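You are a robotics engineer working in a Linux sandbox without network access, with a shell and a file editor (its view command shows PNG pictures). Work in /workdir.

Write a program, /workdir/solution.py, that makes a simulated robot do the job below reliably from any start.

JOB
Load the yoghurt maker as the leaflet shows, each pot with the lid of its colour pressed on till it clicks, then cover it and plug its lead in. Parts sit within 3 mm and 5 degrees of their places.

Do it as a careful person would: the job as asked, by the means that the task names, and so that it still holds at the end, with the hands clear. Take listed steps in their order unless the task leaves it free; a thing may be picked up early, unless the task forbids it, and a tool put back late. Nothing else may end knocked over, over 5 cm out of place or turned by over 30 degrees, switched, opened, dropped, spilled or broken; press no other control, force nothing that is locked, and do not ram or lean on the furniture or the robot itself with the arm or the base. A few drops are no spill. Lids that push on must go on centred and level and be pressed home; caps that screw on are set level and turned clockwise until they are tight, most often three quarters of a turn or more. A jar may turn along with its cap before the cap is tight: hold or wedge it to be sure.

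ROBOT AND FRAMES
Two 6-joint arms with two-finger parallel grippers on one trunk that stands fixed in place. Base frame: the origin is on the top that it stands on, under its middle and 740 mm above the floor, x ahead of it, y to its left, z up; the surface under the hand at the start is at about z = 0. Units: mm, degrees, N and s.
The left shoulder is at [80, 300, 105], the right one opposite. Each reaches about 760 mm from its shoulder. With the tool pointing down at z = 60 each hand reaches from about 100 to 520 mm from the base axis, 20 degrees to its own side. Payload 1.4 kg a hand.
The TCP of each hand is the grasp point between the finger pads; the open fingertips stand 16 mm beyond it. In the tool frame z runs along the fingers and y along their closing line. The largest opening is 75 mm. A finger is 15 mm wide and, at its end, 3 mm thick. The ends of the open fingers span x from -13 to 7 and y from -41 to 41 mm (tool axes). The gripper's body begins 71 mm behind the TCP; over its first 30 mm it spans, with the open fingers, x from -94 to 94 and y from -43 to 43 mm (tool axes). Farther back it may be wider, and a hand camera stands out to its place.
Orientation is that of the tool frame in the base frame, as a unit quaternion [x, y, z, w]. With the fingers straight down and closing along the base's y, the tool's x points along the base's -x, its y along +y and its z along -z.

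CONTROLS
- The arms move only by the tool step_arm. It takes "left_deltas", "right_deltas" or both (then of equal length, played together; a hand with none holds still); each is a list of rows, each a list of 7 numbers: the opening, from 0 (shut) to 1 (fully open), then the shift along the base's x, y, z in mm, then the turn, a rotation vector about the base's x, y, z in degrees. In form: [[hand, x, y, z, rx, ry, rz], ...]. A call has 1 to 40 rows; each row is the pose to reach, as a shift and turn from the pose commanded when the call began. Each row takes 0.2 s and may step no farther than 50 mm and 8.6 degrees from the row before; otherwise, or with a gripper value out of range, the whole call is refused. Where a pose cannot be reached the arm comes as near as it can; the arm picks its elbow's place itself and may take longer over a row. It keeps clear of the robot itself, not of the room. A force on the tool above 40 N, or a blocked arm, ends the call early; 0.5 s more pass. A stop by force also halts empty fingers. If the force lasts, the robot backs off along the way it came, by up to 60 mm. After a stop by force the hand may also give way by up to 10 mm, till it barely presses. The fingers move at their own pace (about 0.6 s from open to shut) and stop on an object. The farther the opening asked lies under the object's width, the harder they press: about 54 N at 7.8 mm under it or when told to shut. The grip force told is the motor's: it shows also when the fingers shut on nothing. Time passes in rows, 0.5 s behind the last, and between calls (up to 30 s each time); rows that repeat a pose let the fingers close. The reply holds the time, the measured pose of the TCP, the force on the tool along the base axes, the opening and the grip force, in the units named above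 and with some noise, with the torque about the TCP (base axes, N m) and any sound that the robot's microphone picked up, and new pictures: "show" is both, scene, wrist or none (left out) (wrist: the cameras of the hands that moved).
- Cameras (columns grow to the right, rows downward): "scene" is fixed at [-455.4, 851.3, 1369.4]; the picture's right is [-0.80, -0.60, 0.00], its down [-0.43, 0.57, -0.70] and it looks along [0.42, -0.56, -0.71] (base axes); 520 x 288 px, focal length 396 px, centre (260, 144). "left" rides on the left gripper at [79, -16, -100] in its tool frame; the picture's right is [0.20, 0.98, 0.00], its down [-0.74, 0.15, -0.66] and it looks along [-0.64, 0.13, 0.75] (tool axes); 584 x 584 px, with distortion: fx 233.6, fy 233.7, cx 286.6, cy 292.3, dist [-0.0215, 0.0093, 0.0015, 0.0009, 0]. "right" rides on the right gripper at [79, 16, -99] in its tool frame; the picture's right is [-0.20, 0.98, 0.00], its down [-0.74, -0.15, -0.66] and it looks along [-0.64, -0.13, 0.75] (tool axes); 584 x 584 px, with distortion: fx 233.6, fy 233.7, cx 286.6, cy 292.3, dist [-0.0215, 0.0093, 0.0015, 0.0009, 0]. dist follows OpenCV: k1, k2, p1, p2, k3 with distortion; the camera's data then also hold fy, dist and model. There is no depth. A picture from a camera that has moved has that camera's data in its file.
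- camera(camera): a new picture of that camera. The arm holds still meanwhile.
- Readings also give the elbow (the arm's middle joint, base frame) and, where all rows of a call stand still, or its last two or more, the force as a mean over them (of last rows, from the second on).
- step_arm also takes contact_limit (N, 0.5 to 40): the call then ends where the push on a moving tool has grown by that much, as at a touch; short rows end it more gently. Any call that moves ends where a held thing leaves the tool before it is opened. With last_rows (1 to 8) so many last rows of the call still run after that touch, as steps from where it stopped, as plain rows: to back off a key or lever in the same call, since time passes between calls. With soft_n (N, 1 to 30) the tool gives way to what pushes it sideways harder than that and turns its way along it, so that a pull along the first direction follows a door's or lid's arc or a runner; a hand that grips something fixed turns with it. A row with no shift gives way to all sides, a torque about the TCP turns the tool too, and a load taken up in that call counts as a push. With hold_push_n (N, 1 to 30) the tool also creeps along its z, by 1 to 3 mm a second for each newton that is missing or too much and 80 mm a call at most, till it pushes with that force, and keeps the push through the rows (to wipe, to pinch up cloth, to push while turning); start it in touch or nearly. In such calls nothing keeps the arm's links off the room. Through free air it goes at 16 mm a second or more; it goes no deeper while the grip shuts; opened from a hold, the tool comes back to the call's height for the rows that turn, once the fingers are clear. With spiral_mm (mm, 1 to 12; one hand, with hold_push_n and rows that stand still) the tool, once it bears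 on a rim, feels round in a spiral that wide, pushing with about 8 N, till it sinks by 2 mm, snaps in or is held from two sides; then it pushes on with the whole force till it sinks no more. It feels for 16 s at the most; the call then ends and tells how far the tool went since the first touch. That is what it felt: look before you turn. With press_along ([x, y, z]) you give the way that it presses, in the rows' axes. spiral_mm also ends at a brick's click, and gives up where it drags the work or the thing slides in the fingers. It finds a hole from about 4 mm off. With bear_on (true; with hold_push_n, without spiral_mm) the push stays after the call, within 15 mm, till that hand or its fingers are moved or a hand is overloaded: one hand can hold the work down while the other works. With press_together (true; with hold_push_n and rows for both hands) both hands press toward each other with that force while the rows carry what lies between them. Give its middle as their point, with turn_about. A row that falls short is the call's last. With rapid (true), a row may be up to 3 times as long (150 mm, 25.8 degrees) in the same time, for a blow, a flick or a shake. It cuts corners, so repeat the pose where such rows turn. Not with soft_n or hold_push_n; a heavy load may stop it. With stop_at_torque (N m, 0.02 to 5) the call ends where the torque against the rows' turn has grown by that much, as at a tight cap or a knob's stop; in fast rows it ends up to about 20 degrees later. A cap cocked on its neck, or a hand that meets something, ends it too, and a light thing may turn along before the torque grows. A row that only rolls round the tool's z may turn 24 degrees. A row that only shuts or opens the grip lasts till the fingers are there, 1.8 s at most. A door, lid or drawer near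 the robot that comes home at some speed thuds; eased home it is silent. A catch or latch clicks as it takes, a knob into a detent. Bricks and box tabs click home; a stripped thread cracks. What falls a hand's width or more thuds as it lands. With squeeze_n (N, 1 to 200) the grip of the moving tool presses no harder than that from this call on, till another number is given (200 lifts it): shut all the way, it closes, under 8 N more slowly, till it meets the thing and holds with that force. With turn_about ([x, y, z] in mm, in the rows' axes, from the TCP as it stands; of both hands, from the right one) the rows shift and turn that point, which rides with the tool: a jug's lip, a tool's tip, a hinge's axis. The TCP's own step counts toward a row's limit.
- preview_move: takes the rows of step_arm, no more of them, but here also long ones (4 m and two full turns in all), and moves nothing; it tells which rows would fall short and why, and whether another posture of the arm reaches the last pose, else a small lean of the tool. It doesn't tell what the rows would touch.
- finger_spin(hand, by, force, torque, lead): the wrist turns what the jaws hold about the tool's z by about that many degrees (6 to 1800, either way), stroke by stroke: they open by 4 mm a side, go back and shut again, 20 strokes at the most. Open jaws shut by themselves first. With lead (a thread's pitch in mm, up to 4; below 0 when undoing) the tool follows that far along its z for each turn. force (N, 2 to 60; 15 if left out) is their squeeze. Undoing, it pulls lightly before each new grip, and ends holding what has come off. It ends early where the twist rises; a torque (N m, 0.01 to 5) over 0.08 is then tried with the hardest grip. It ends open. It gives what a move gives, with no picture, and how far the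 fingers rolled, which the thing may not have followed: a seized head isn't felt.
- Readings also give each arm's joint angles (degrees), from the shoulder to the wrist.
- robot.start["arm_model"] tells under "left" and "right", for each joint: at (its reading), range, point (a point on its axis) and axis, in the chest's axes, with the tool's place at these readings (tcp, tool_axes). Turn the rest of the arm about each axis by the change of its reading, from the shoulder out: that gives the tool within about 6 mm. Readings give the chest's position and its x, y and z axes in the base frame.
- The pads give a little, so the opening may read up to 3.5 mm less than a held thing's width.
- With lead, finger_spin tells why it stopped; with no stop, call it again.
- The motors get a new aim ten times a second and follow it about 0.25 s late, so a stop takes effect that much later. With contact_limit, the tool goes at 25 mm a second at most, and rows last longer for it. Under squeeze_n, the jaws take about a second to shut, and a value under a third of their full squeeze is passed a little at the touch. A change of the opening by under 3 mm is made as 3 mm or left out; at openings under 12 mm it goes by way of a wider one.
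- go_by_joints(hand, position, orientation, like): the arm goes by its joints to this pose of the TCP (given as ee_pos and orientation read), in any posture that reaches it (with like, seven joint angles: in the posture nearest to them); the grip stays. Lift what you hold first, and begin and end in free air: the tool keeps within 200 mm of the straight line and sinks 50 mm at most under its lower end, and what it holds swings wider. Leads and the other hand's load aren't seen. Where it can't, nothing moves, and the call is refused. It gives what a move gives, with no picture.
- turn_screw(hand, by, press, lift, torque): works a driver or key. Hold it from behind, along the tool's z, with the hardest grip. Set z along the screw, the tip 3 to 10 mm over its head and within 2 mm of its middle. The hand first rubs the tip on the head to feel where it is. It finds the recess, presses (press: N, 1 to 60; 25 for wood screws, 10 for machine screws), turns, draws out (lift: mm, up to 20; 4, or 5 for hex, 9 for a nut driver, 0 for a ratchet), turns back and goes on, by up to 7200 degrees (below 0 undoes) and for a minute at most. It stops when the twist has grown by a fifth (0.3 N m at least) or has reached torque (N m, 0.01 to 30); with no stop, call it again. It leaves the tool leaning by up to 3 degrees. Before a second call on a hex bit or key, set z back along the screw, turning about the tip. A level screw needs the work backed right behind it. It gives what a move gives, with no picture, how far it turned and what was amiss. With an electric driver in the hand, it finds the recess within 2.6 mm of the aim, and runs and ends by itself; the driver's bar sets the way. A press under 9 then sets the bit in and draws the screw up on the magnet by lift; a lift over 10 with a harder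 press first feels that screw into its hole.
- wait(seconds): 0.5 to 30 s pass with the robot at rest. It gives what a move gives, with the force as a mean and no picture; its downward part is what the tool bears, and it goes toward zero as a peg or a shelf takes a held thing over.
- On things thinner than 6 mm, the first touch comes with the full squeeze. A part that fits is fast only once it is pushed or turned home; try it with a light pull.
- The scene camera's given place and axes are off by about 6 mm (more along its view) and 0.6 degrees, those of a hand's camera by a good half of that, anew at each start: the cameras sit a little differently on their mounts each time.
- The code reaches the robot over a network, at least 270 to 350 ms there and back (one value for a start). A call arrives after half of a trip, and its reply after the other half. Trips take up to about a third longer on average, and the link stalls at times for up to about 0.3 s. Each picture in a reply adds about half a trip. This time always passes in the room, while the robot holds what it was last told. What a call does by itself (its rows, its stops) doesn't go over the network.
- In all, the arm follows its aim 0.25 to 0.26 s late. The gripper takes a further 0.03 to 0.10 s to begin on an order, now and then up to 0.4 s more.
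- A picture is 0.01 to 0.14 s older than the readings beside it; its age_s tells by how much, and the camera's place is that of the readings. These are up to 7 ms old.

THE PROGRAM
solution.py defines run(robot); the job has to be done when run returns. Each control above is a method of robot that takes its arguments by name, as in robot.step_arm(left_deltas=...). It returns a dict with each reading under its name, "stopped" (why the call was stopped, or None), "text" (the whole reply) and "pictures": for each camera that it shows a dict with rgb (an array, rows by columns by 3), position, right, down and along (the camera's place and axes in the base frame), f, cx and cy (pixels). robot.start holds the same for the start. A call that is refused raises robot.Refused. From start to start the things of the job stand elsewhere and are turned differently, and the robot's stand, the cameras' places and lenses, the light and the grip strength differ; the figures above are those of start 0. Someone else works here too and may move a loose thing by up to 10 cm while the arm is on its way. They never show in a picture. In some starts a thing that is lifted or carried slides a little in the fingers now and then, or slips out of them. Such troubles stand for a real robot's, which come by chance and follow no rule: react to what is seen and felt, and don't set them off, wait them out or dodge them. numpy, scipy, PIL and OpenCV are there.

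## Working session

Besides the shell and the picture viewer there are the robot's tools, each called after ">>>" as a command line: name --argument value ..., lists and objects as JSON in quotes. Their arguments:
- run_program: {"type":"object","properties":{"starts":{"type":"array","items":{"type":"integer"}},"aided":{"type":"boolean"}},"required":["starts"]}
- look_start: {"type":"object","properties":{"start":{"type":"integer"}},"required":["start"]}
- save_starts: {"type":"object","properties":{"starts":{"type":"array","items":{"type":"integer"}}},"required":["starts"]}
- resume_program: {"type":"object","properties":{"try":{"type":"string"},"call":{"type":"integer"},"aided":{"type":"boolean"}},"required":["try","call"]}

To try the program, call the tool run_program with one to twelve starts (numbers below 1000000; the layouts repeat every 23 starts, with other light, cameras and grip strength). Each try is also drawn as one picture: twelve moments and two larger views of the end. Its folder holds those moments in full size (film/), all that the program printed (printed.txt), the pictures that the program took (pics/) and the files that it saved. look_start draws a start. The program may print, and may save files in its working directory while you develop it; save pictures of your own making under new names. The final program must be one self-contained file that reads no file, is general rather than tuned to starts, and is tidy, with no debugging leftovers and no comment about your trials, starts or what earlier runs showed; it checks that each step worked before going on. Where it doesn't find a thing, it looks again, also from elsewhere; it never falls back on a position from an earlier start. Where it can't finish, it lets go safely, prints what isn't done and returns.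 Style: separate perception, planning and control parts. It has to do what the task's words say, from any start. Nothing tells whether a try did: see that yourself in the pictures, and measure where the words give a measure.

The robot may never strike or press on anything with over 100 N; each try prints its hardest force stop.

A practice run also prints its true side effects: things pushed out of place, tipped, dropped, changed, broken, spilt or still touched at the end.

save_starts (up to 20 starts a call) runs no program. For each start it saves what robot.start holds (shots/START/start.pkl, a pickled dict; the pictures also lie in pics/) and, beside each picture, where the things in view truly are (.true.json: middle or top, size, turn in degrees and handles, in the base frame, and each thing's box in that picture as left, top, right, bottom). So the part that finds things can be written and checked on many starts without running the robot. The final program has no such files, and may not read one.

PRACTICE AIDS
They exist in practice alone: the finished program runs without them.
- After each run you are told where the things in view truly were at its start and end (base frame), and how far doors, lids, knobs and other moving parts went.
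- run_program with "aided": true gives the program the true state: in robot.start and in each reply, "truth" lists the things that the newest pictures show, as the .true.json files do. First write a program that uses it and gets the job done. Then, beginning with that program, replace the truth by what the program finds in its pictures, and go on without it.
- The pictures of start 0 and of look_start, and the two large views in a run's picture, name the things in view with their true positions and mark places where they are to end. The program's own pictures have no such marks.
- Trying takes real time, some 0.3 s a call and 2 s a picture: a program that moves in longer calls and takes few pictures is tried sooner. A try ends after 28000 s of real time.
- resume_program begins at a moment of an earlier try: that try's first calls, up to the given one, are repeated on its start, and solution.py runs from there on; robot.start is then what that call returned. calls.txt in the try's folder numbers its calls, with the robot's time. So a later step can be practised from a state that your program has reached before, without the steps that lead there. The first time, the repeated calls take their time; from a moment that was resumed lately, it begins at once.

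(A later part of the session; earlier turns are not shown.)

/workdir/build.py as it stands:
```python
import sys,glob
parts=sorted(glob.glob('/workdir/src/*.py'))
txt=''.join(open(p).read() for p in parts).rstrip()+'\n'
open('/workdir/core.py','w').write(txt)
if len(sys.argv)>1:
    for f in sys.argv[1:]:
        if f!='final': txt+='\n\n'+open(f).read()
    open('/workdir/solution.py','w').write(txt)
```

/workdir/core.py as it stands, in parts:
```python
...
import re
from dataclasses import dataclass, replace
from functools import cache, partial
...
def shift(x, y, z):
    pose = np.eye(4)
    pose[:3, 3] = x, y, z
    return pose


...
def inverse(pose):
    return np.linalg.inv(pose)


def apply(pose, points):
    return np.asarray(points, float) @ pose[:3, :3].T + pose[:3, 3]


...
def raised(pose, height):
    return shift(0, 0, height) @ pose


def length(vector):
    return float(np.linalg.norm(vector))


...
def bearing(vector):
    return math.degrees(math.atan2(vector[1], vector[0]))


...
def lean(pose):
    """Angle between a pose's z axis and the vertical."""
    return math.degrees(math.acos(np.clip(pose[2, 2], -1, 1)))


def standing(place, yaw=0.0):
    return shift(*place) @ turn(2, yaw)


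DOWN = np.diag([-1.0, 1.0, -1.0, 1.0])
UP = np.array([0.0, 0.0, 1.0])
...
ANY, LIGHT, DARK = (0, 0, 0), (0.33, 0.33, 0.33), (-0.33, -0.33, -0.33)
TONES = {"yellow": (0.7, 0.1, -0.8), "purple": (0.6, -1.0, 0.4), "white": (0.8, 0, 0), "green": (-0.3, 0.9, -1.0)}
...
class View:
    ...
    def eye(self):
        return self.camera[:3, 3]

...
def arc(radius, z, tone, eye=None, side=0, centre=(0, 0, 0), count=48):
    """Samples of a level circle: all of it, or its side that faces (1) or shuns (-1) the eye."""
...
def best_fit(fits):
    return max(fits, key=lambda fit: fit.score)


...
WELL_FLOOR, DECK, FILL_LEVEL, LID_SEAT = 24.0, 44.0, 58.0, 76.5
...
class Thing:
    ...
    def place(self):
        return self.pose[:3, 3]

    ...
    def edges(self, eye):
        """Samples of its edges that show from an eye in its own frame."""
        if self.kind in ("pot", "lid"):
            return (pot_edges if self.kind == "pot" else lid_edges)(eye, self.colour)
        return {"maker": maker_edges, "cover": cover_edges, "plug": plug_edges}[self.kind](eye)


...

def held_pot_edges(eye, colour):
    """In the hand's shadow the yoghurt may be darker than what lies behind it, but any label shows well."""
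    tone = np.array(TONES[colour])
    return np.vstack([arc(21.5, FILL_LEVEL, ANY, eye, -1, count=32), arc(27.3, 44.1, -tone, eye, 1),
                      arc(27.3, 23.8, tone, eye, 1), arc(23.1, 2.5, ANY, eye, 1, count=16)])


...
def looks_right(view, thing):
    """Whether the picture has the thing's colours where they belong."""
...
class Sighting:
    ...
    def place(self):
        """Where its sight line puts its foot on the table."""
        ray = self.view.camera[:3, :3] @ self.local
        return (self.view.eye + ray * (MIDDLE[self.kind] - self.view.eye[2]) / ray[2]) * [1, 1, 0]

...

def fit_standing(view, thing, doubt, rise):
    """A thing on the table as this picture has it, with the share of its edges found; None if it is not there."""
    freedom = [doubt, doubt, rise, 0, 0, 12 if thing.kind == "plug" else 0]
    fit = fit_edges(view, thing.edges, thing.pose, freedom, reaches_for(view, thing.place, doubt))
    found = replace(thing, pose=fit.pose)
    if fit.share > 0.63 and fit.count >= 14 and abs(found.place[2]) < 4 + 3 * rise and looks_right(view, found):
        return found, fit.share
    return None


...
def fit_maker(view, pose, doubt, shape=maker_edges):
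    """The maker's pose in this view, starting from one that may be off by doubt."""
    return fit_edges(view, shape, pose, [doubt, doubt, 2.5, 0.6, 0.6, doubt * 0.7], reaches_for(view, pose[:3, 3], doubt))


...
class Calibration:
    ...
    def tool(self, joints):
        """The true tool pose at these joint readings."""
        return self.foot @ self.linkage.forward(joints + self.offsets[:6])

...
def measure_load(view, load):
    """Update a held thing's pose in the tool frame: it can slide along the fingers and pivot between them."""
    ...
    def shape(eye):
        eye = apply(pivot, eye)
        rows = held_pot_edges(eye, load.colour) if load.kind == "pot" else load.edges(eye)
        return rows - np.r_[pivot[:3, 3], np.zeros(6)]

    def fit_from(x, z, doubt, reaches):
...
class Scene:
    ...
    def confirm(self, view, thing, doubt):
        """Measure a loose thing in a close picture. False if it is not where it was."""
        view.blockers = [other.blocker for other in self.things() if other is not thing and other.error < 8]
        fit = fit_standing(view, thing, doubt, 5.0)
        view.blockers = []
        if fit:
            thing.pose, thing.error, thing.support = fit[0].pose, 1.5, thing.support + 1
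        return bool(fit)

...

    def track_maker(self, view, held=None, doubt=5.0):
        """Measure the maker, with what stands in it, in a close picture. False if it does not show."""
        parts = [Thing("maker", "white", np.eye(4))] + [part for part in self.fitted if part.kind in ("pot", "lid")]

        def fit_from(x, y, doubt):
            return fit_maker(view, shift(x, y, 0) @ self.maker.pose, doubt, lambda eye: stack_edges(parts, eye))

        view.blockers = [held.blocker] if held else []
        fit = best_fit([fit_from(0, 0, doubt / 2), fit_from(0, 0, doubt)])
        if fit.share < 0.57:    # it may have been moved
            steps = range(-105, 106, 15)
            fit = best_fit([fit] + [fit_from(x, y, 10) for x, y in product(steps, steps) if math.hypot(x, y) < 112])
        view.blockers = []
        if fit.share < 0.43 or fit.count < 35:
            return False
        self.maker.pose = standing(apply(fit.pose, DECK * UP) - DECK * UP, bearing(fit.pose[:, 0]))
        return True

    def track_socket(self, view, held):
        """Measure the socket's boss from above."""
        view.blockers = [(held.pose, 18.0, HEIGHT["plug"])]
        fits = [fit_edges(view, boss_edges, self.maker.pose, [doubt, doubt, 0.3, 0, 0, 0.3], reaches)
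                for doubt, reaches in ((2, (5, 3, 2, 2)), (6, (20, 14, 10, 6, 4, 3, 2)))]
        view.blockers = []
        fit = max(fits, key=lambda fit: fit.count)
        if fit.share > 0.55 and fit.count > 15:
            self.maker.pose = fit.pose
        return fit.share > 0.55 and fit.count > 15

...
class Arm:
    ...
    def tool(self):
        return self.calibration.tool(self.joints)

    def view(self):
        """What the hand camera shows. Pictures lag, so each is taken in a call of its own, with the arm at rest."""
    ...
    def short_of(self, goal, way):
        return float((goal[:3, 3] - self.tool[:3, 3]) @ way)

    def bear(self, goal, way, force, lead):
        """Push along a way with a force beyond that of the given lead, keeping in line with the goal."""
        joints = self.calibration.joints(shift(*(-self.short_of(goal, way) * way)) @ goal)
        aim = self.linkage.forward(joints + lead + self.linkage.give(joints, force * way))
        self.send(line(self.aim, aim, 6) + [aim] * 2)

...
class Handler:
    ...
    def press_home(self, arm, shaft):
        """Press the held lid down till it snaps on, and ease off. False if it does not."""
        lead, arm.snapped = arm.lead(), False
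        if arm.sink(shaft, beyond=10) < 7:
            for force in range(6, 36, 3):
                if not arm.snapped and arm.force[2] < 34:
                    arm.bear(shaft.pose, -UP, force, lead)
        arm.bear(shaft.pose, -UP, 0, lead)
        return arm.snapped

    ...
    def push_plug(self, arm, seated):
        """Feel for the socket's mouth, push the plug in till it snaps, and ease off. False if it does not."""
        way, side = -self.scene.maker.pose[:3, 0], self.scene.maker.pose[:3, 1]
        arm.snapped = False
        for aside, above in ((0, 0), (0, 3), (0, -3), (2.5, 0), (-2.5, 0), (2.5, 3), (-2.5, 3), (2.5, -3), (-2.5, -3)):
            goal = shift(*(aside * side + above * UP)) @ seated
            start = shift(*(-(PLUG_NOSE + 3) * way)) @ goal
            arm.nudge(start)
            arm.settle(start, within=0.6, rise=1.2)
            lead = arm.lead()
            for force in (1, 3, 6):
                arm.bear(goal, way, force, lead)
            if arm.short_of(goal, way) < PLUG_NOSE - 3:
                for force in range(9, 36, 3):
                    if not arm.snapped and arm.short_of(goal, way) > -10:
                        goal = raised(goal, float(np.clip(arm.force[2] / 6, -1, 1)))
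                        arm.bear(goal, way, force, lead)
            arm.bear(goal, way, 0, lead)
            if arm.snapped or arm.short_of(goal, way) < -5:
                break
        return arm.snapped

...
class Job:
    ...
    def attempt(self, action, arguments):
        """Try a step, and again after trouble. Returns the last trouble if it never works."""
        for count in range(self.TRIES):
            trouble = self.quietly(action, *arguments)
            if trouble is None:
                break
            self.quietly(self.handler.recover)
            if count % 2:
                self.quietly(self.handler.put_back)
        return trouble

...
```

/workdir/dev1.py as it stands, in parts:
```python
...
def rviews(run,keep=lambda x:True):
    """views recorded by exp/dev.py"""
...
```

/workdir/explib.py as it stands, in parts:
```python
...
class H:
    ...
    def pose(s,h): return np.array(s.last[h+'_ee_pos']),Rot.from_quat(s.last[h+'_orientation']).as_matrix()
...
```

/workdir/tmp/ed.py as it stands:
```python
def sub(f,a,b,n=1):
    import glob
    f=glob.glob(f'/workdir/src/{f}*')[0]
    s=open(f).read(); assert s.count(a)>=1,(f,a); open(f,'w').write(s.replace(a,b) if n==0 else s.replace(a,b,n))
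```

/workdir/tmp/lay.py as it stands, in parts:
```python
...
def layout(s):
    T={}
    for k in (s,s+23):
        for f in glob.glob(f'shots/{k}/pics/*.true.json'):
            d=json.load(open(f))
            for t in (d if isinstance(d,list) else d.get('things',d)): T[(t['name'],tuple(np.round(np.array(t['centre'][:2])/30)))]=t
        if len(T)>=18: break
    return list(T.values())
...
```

```bash
cd /workdir && for s in 0 4 7 8 9 12 21; do sed '/STEP 16/,$d' runs/026_start$s/trace.txt | grep " maker " | grep -oE "[01]\.[0-9]+/[0-9]+ n[0-9]+" | sort | awk -v s=$s '{a[NR]=$0; if($2!="n2")w++} END{print s, a[1],a[2],a[3],"| med",a[int(NR/2)],"wide",w+0,"of",NR}'; done; grep -h " load " runs/026_start*/trace.txt | grep -oE "[01]\.[0-9]+/[0-9]+ [01]\.[0-9]+/[0-9]+ w [0-9]+" | awk '{split($1,a,"/"); split($2,b,"/"); if(b[1]*b[2]>1.15*a[1]*a[2] && b[1]>.55) print}' | sort | tr '\n' ';'
```

```text
0 0.60/269 n2 0.63/156 n2 0.63/258 n2 | med 0.73/238 n2 wide 0 of 55
4 0.45/158 n179 0.45/165 n179 0.47/168 n179 | med 0.68/269 n2 wide 6 of 43
7 0.49/85 n179 0.53/97 n179 0.55/161 n179 | med 0.66/150 n2 wide 3 of 18
8 0.49/214 n179 0.50/203 n179 0.50/211 n179 | med 0.71/223 n2 wide 6 of 49
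9 0.54/160 n179 0.59/207 n2 0.59/225 n2 | med 0.71/154 n2 wide 1 of 46
12 0.60/220 n2 0.61/225 n2 0.62/241 n2 | med 0.76/188 n2 wide 1 of 54
21 0.61/229 n2 0.61/236 n2 0.63/161 n2 | med 0.69/255 n2 wide 0 of 45
0.00/0 1.00/38 w 54;0.14/5 1.00/36 w 54;0.22/12 0.91/50 w 53;0.31/8 1.00/26 w 30;0.35/9 1.00/27 w 30;0.38/14 0.62/23 w 54;0.39/14 0.83/30 w 54;0.51/19 1.00/37 w 54;0.54/20 0.89/32 w 53;0.60/15 0.81/21 w 31;0.61/22 0.67/24 w 54;0.62/16 0.74/20 w 31;0.62/23 0.80/28 w 54;0.66/23 0.75/27 w 54;0.67/20 0.72/23 w 31;0.67/24 0.86/32 w 54;0.69/18 0.77/23 w 31;0.69/25 0.83/30 w 53;0.69/25 0.84/31 w 54;0.72/26 0.86/31 w 54;0.78/28 0.89/31 w 54;0.84/16 0.95/18 w 19;0.87/13 0.94/15 w 19;0.91/48 0.98/52 w 52;0.94/34 1.00/37 w 54;
```

```bash
cd /workdir && PYTHONPATH=tmp python3 - <<'EOF'
from ed import sub
sub('40','''def held_pot_edges(eye, colour):
    """In the hand's shadow the yoghurt may be darker than what lies behind it, but any label shows well."""
    tone = np.array(TONES[colour])
    return np.vstack([arc(21.5, FILL_LEVEL, ANY, eye, -1, count=32), arc(27.3, 44.1, -tone, eye, 1),
                      arc(27.3, 23.8, tone, eye, 1), arc(23.1, 2.5, ANY, eye, 1, count=16)])
''','''def held_edges(thing, eye):
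    """In the hand's shadow what is white may be darker than what lies behind it, but any label shows well."""
    if thing.kind == "pot":
        tone = np.array(TONES[thing.colour])
        return np.vstack([arc(21.5, FILL_LEVEL, ANY, eye, -1, count=32), arc(27.3, 44.1, -tone, eye, 1),
                          arc(27.3, 23.8, tone, eye, 1), arc(23.1, 2.5, ANY, eye, 1, count=16)])
    rows = thing.edges(eye)
    if thing.colour == "white":
        rows[:, 6:] = ANY
    return rows
''')
sub('55','''        eye = apply(pivot, eye)
        rows = held_pot_edges(eye, load.colour) if load.kind == "pot" else load.edges(eye)
        return rows - np.r_[pivot[:3, 3], np.zeros(6)]
''','''        return held_edges(load, apply(pivot, eye)) - np.r_[pivot[:3, 3], np.zeros(6)]
''')
sub('55','''        fit = fit_standing(view, thing, doubt, 5.0)
''','''        fit = fit_standing(view, thing, doubt, 5.0, 0.8) or fit_standing(view, thing, doubt + 9, 10.0, 0.8)
''')
sub('45','''def fit_standing(view, thing, doubt, rise):
    """A thing on the table as this picture has it, with the share of its edges found; None if it is not there."""''','''def fit_standing(view, thing, doubt, rise, enough=2.0):
    """A thing on the table as this picture has it, with the share of its edges found; None if it is not there.

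    Its colours have to be right too, unless enough of its edges are found.
    """''')
sub('45','''    if fit.share > 0.63 and fit.count >= 14 and abs(found.place[2]) < 4 + 3 * rise and looks_right(view, found):
        return found, fit.share
    return None''','''    stands = fit.share > 0.63 and fit.count >= 14 and abs(found.place[2]) < 4 + 3 * rise
    return (found, fit.share) if stands and (fit.share > enough or looks_right(view, found)) else None''')
s=open('src/55_scene.py').read(); i=s.index('    def track_maker('); j=s.index('    def track_socket(')
s=s[:i]+'''    def track_maker(self, view, held=None, doubt=5.0):
        """Measure the maker, with what stands in it, in a close picture. False if it does not show."""
        parts, sure = [Thing("maker", "white", np.eye(4))] + self.fitted, 0.52
        if held and held.kind == "cover":       # only the lids show well through it
            parts, sure = [part for part in self.fitted if part.kind == "lid"], 0.35

        def fit_from(x, y, doubt):
            return fit_maker(view, shift(x, y, 0) @ self.maker.pose, doubt, partial(stack_edges, parts))

        view.blockers = [held.blocker] if held else []
        fit = best_fit([fit_from(0, 0, doubt / 2), fit_from(0, 0, doubt)])
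        if fit.share < sure:    # it may have been moved
            steps = range(-105, 106, 15)
            far = best_fit(fit_from(x, y, 10) for x, y in product(steps, steps) if math.hypot(x, y) < 112)
            fit = far if far.score > 1.1 * fit.score and far.share > 0.8 * sure else fit
        view.blockers = []
        if fit.share < 0.6 * sure or fit.count < 35:
            return False
        self.maker.pose = standing(apply(fit.pose, DECK * UP) - DECK * UP, bearing(fit.pose[:, 0]))
        return True

'''+s[j:]
open('src/55_scene.py','w').write(s)
EOF
cat > tmp/z15.py <<'EOF'
from dev1 import *
import core
F=[]; fe=core.fit_edges
def f2(*a,**k): F.append(fe(*a,**k)); return F[-1]
core.fit_edges=f2
for run in [f'026_start{s}' for s in (0,4,8,9,12,21)]+['022_start1']:
  V=rviews(run,lambda x:x['load'] and x['load']['kind']=='lid' and x['load']['colour']=='white'); l=None; o=[]
  for n,v in V.items():
    l=l or v.load; del F[:]; measure_load(v,l); b=best_fit(F[1:]); G=inverse(l.pose)
    t=min((t for t in v.truth if t['name']=='white pot lid'),key=lambda t:1,default=None); P=(v.tool@l.pose)[:3,3]
    o.append(f"{n}: {apply(G,[0,0,9])[[0,2]].round(1)} p{lean(G@DOWN):.0f} {F[0].share:.2f} {b.share:.2f} d{(np.array(t['centre'])-[0,0,8]-P).round() if t else ''}")
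  print(run,'\n   '.join(['']+o))
EOF
./py tmp/z15.py
```

```text
026_start0 
   395: [-0.1 11.6] p14 1.00 1.00 d[ 0.  2. -2.]
   397: [-0.  11.5] p14 0.97 0.97 d[ 1.  3. -1.]
   399: [-0.1 11.7] p14 1.00 1.00 d[ 1.  2. -1.]
   401: [-0.1 11.7] p14 0.97 0.97 d[ 0.  2. -1.]
   405: [-0.3 11.8] p15 1.00 1.00 d[-1.  2. -0.]
026_start4 
   310: [ 0.3 13.6] p14 1.00 1.00 d[ 8. -2. -4.]
   312: [ 0.2 13.6] p14 1.00 1.00 d[ 4. -1. -0.]
   314: [ 0.2 13.7] p14 1.00 1.00 d[ 5. -1. -1.]
   316: [ 0.1 13.8] p14 0.97 0.97 d[ 5. -0.  0.]
   321: [-0.1 14. ] p14 0.97 0.97 d[ 3. -1. -1.]
026_start8 
   369: [ 0.4 11.3] p45 0.92 0.97 d[-1.  0. -9.]
   371: [ 2.1 10.1] p44 0.75 0.91 d[ 2.  4. -2.]
   373: [ 2.  10.1] p44 0.94 0.97 d[ 2.  5. -1.]
   377: [ 2.2 10.1] p44 0.94 0.94 d[ 3.  4. -2.]
   380: [-0.9 10.8] p43 0.86 0.94 d[-2.  4. -1.]
026_start9 
   298: [-0.1 11.4] p14 1.00 1.00 d[ 5.  0. -2.]
   300: [-0.1 11.4] p14 0.97 0.97 d[ 4.  2. -1.]
   302: [-0.1 11.4] p14 0.97 1.00 d[ 4.  1. -2.]
   304: [-0.  11.3] p14 0.94 0.97 d[ 5.  2. -1.]
   310: [-0.  11.3] p14 1.00 1.00 d[ 4.  1. -1.]
   327: [-4.5  8. ] p9 0.39 0.86 d[-1.  3. -3.]
   329: [-6.4 10.3] p6 0.77 0.86 d[-2.  5.  0.]
   333: [-0.1  7.8] p2 0.86 0.97 d[ 3.  2. -3.]
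026_start12 
   394: [ 0.3 10.8] p15 0.83 0.94 d[14.  2. -4.]
   396: [-0.1 11.1] p15 0.86 0.86 d[12.  1.  0.]
   398: [-0.1 11.2] p14 0.89 0.89 d[13.  1.  0.]
   400: [-0.2 11.3] p14 0.89 0.89 d[11.  0. -0.]
026_start21 
   332: [ 1.3 13.6] p29 0.97 1.00 d[ 3. -2. -5.]
   334: [ 0.5 14.1] p29 1.00 1.00 d[ 3. -2. -2.]
   336: [ 0.4 14.1] p28 1.00 1.00 d[ 3. -2. -3.]
   338: [ 0.3 14.2] p28 1.00 1.00 d[ 3. -1. -1.]
022_start1 
   255: [ 1.  11.7] p15 1.00 1.00 d[-4.  5. -5.]
   256: [ 0.7 11.9] p15 0.97 1.00 d[-1.  5. -0.]
   257: [ 0.6 12. ] p15 0.94 0.94 d[-1.  5. -1.]
   259: [ 0.4 12.3] p15 1.00 1.00 d[-1.  5.  0.]
```

```bash
cd /workdir && PYTHONPATH=tmp python3 - <<'EOF'
from ed import sub
sub('75','''            for force in range(6, 36, 3):
                if not arm.snapped and arm.force[2] < 34:
                    arm.bear(shaft.pose, -UP, force, lead)''','''            with suppress(Trouble):     # the snap may come with a stop by force
                for force in range(6, 36, 3):
                    if not arm.snapped and arm.force[2] < 34:
                        arm.bear(shaft.pose, -UP, force, lead)''')
sub('75','''                for force in range(9, 36, 3):
                    if not arm.snapped and arm.short_of(goal, way) > -10:
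                        goal = raised(goal, float(np.clip(arm.force[2] / 6, -1, 1)))
                        arm.bear(goal, way, force, lead)''','''                with suppress(Trouble):
                    for force in range(9, 36, 3):
                        if not arm.snapped and arm.short_of(goal, way) > -14:
                            goal = raised(goal, float(np.clip(arm.force[2] / 6, -1, 1)))
                            arm.bear(goal, way, force, lead)''')
sub('10','from dataclasses','from contextlib import suppress\nfrom dataclasses')
sub('80','''            if count % 2:
''','''            if count % 2 or action != self.plug_in:
''')
EOF
cat > tmp/z16.py <<'EOF'
from dev1 import *
sys.path.insert(0,'tmp'); from lay import layout
for s in range(23):
    T=layout(s); o=[]
    for t in T:
        if not any(k in t['name'] for k in('pot','maker','cover','plug','lead')) or 'plant' in t['name']:
            P=np.array(t['centre'][:2]); near=min(length(P-np.array(u['centre'][:2])) for u in T if any(k in u['name'] for k in('yoghurt pot','lid','cover')))
            r=min(length(P-(60,b)) for b in(300,-300))
            if r<800: o.append(f"{t['name']}@{P[0]:.0f},{P[1]:.0f} h{t.get('size',[0,0,0])} r{r:.0f} near{near:.0f}")
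    print(s,'; '.join(o))
EOF
./py tmp/z16.py; for s in 0 4 8 9 12 21; do echo $s $(grep "bear" runs/026_start$s/trace.txt | awk '{ if ($NF=="True" && prev=="False") print pf; prev=$NF; pf=$(NF-1)}' | tr -d ']' | tr '\n' ' '); done
```

```text
0 
1 
2 
3 
4 
5 
6 cactus@645,290 h[90.0, 88.0, 161.0] r585 near255
7 
8 cactus@645,290 h[90.0, 88.0, 161.0] r585 near187
9 
10 
11 cactus@645,290 h[90.0, 88.0, 161.0] r585 near248
12 
13 
14 
15 
16 cactus@645,290 h[90.0, 88.0, 161.0] r585 near247
17 
18 
19 
20 
21 
22 
0 20.6 18.1 16.2 16.1 4.8
4 11.5 18.4 19.9 12.3 3.6
8 16.3 13.8 22.3
9 27.4 15.5 15.4 21.4 9.5 17.3
12 18.9 12.4 12.6
21 16.4 10.8 15.6 15.2
```

```bash
cd /workdir && PYTHONPATH=tmp python3 - <<'EOF'
from ed import sub
sub('65','self.ceiling + 60, tilt)','self.ceiling + 70, tilt)')
EOF
(OFF=-8,0,0 ./py tmp/p0.py 8 7 15 & OFF=-3,0,0 ./py tmp/p0.py 21 0 10; wait); ./mk; python3 -m pyflakes core.py 2>/dev/null | head
```

```text
21 turn20 s0.0 35 15 15 25 15 15 20 | 25 15 15 40(8) 15 15 D40 | l72>20 | plug l t5/-52 c12.2 13s
8 turn100 s0.0 s0.0 s0.0 35 15 15 20 15 15 15 | 45(9) 15 15 5(8) 30 D10 | 30 | plug r t3/-41 c4.1 32s
0 turn-100 s0.0 s0.0 s0.0 15 15 15 20 15 15 20 | 10 15 10 35(9) 15 10 35 | 30 | plug r t3/-40 c3.1 24s
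7 turn0 25 15 15 20 15 15 25 | 35 25 25 40 15 15 20 | l60>15 | plug l t5/-53 c7.5 18s
10 turn0 10 25 25 5 15 15 15 | 45 15 15 30 15 15 15 | 30 | plug r t3/-40 c3.6 24s
15 turn0 15 15 20 25 15 15 20 | 15 15 15 15 15 15 l40>15 | 35 | plug r t3/-41 c3.6 24s
```

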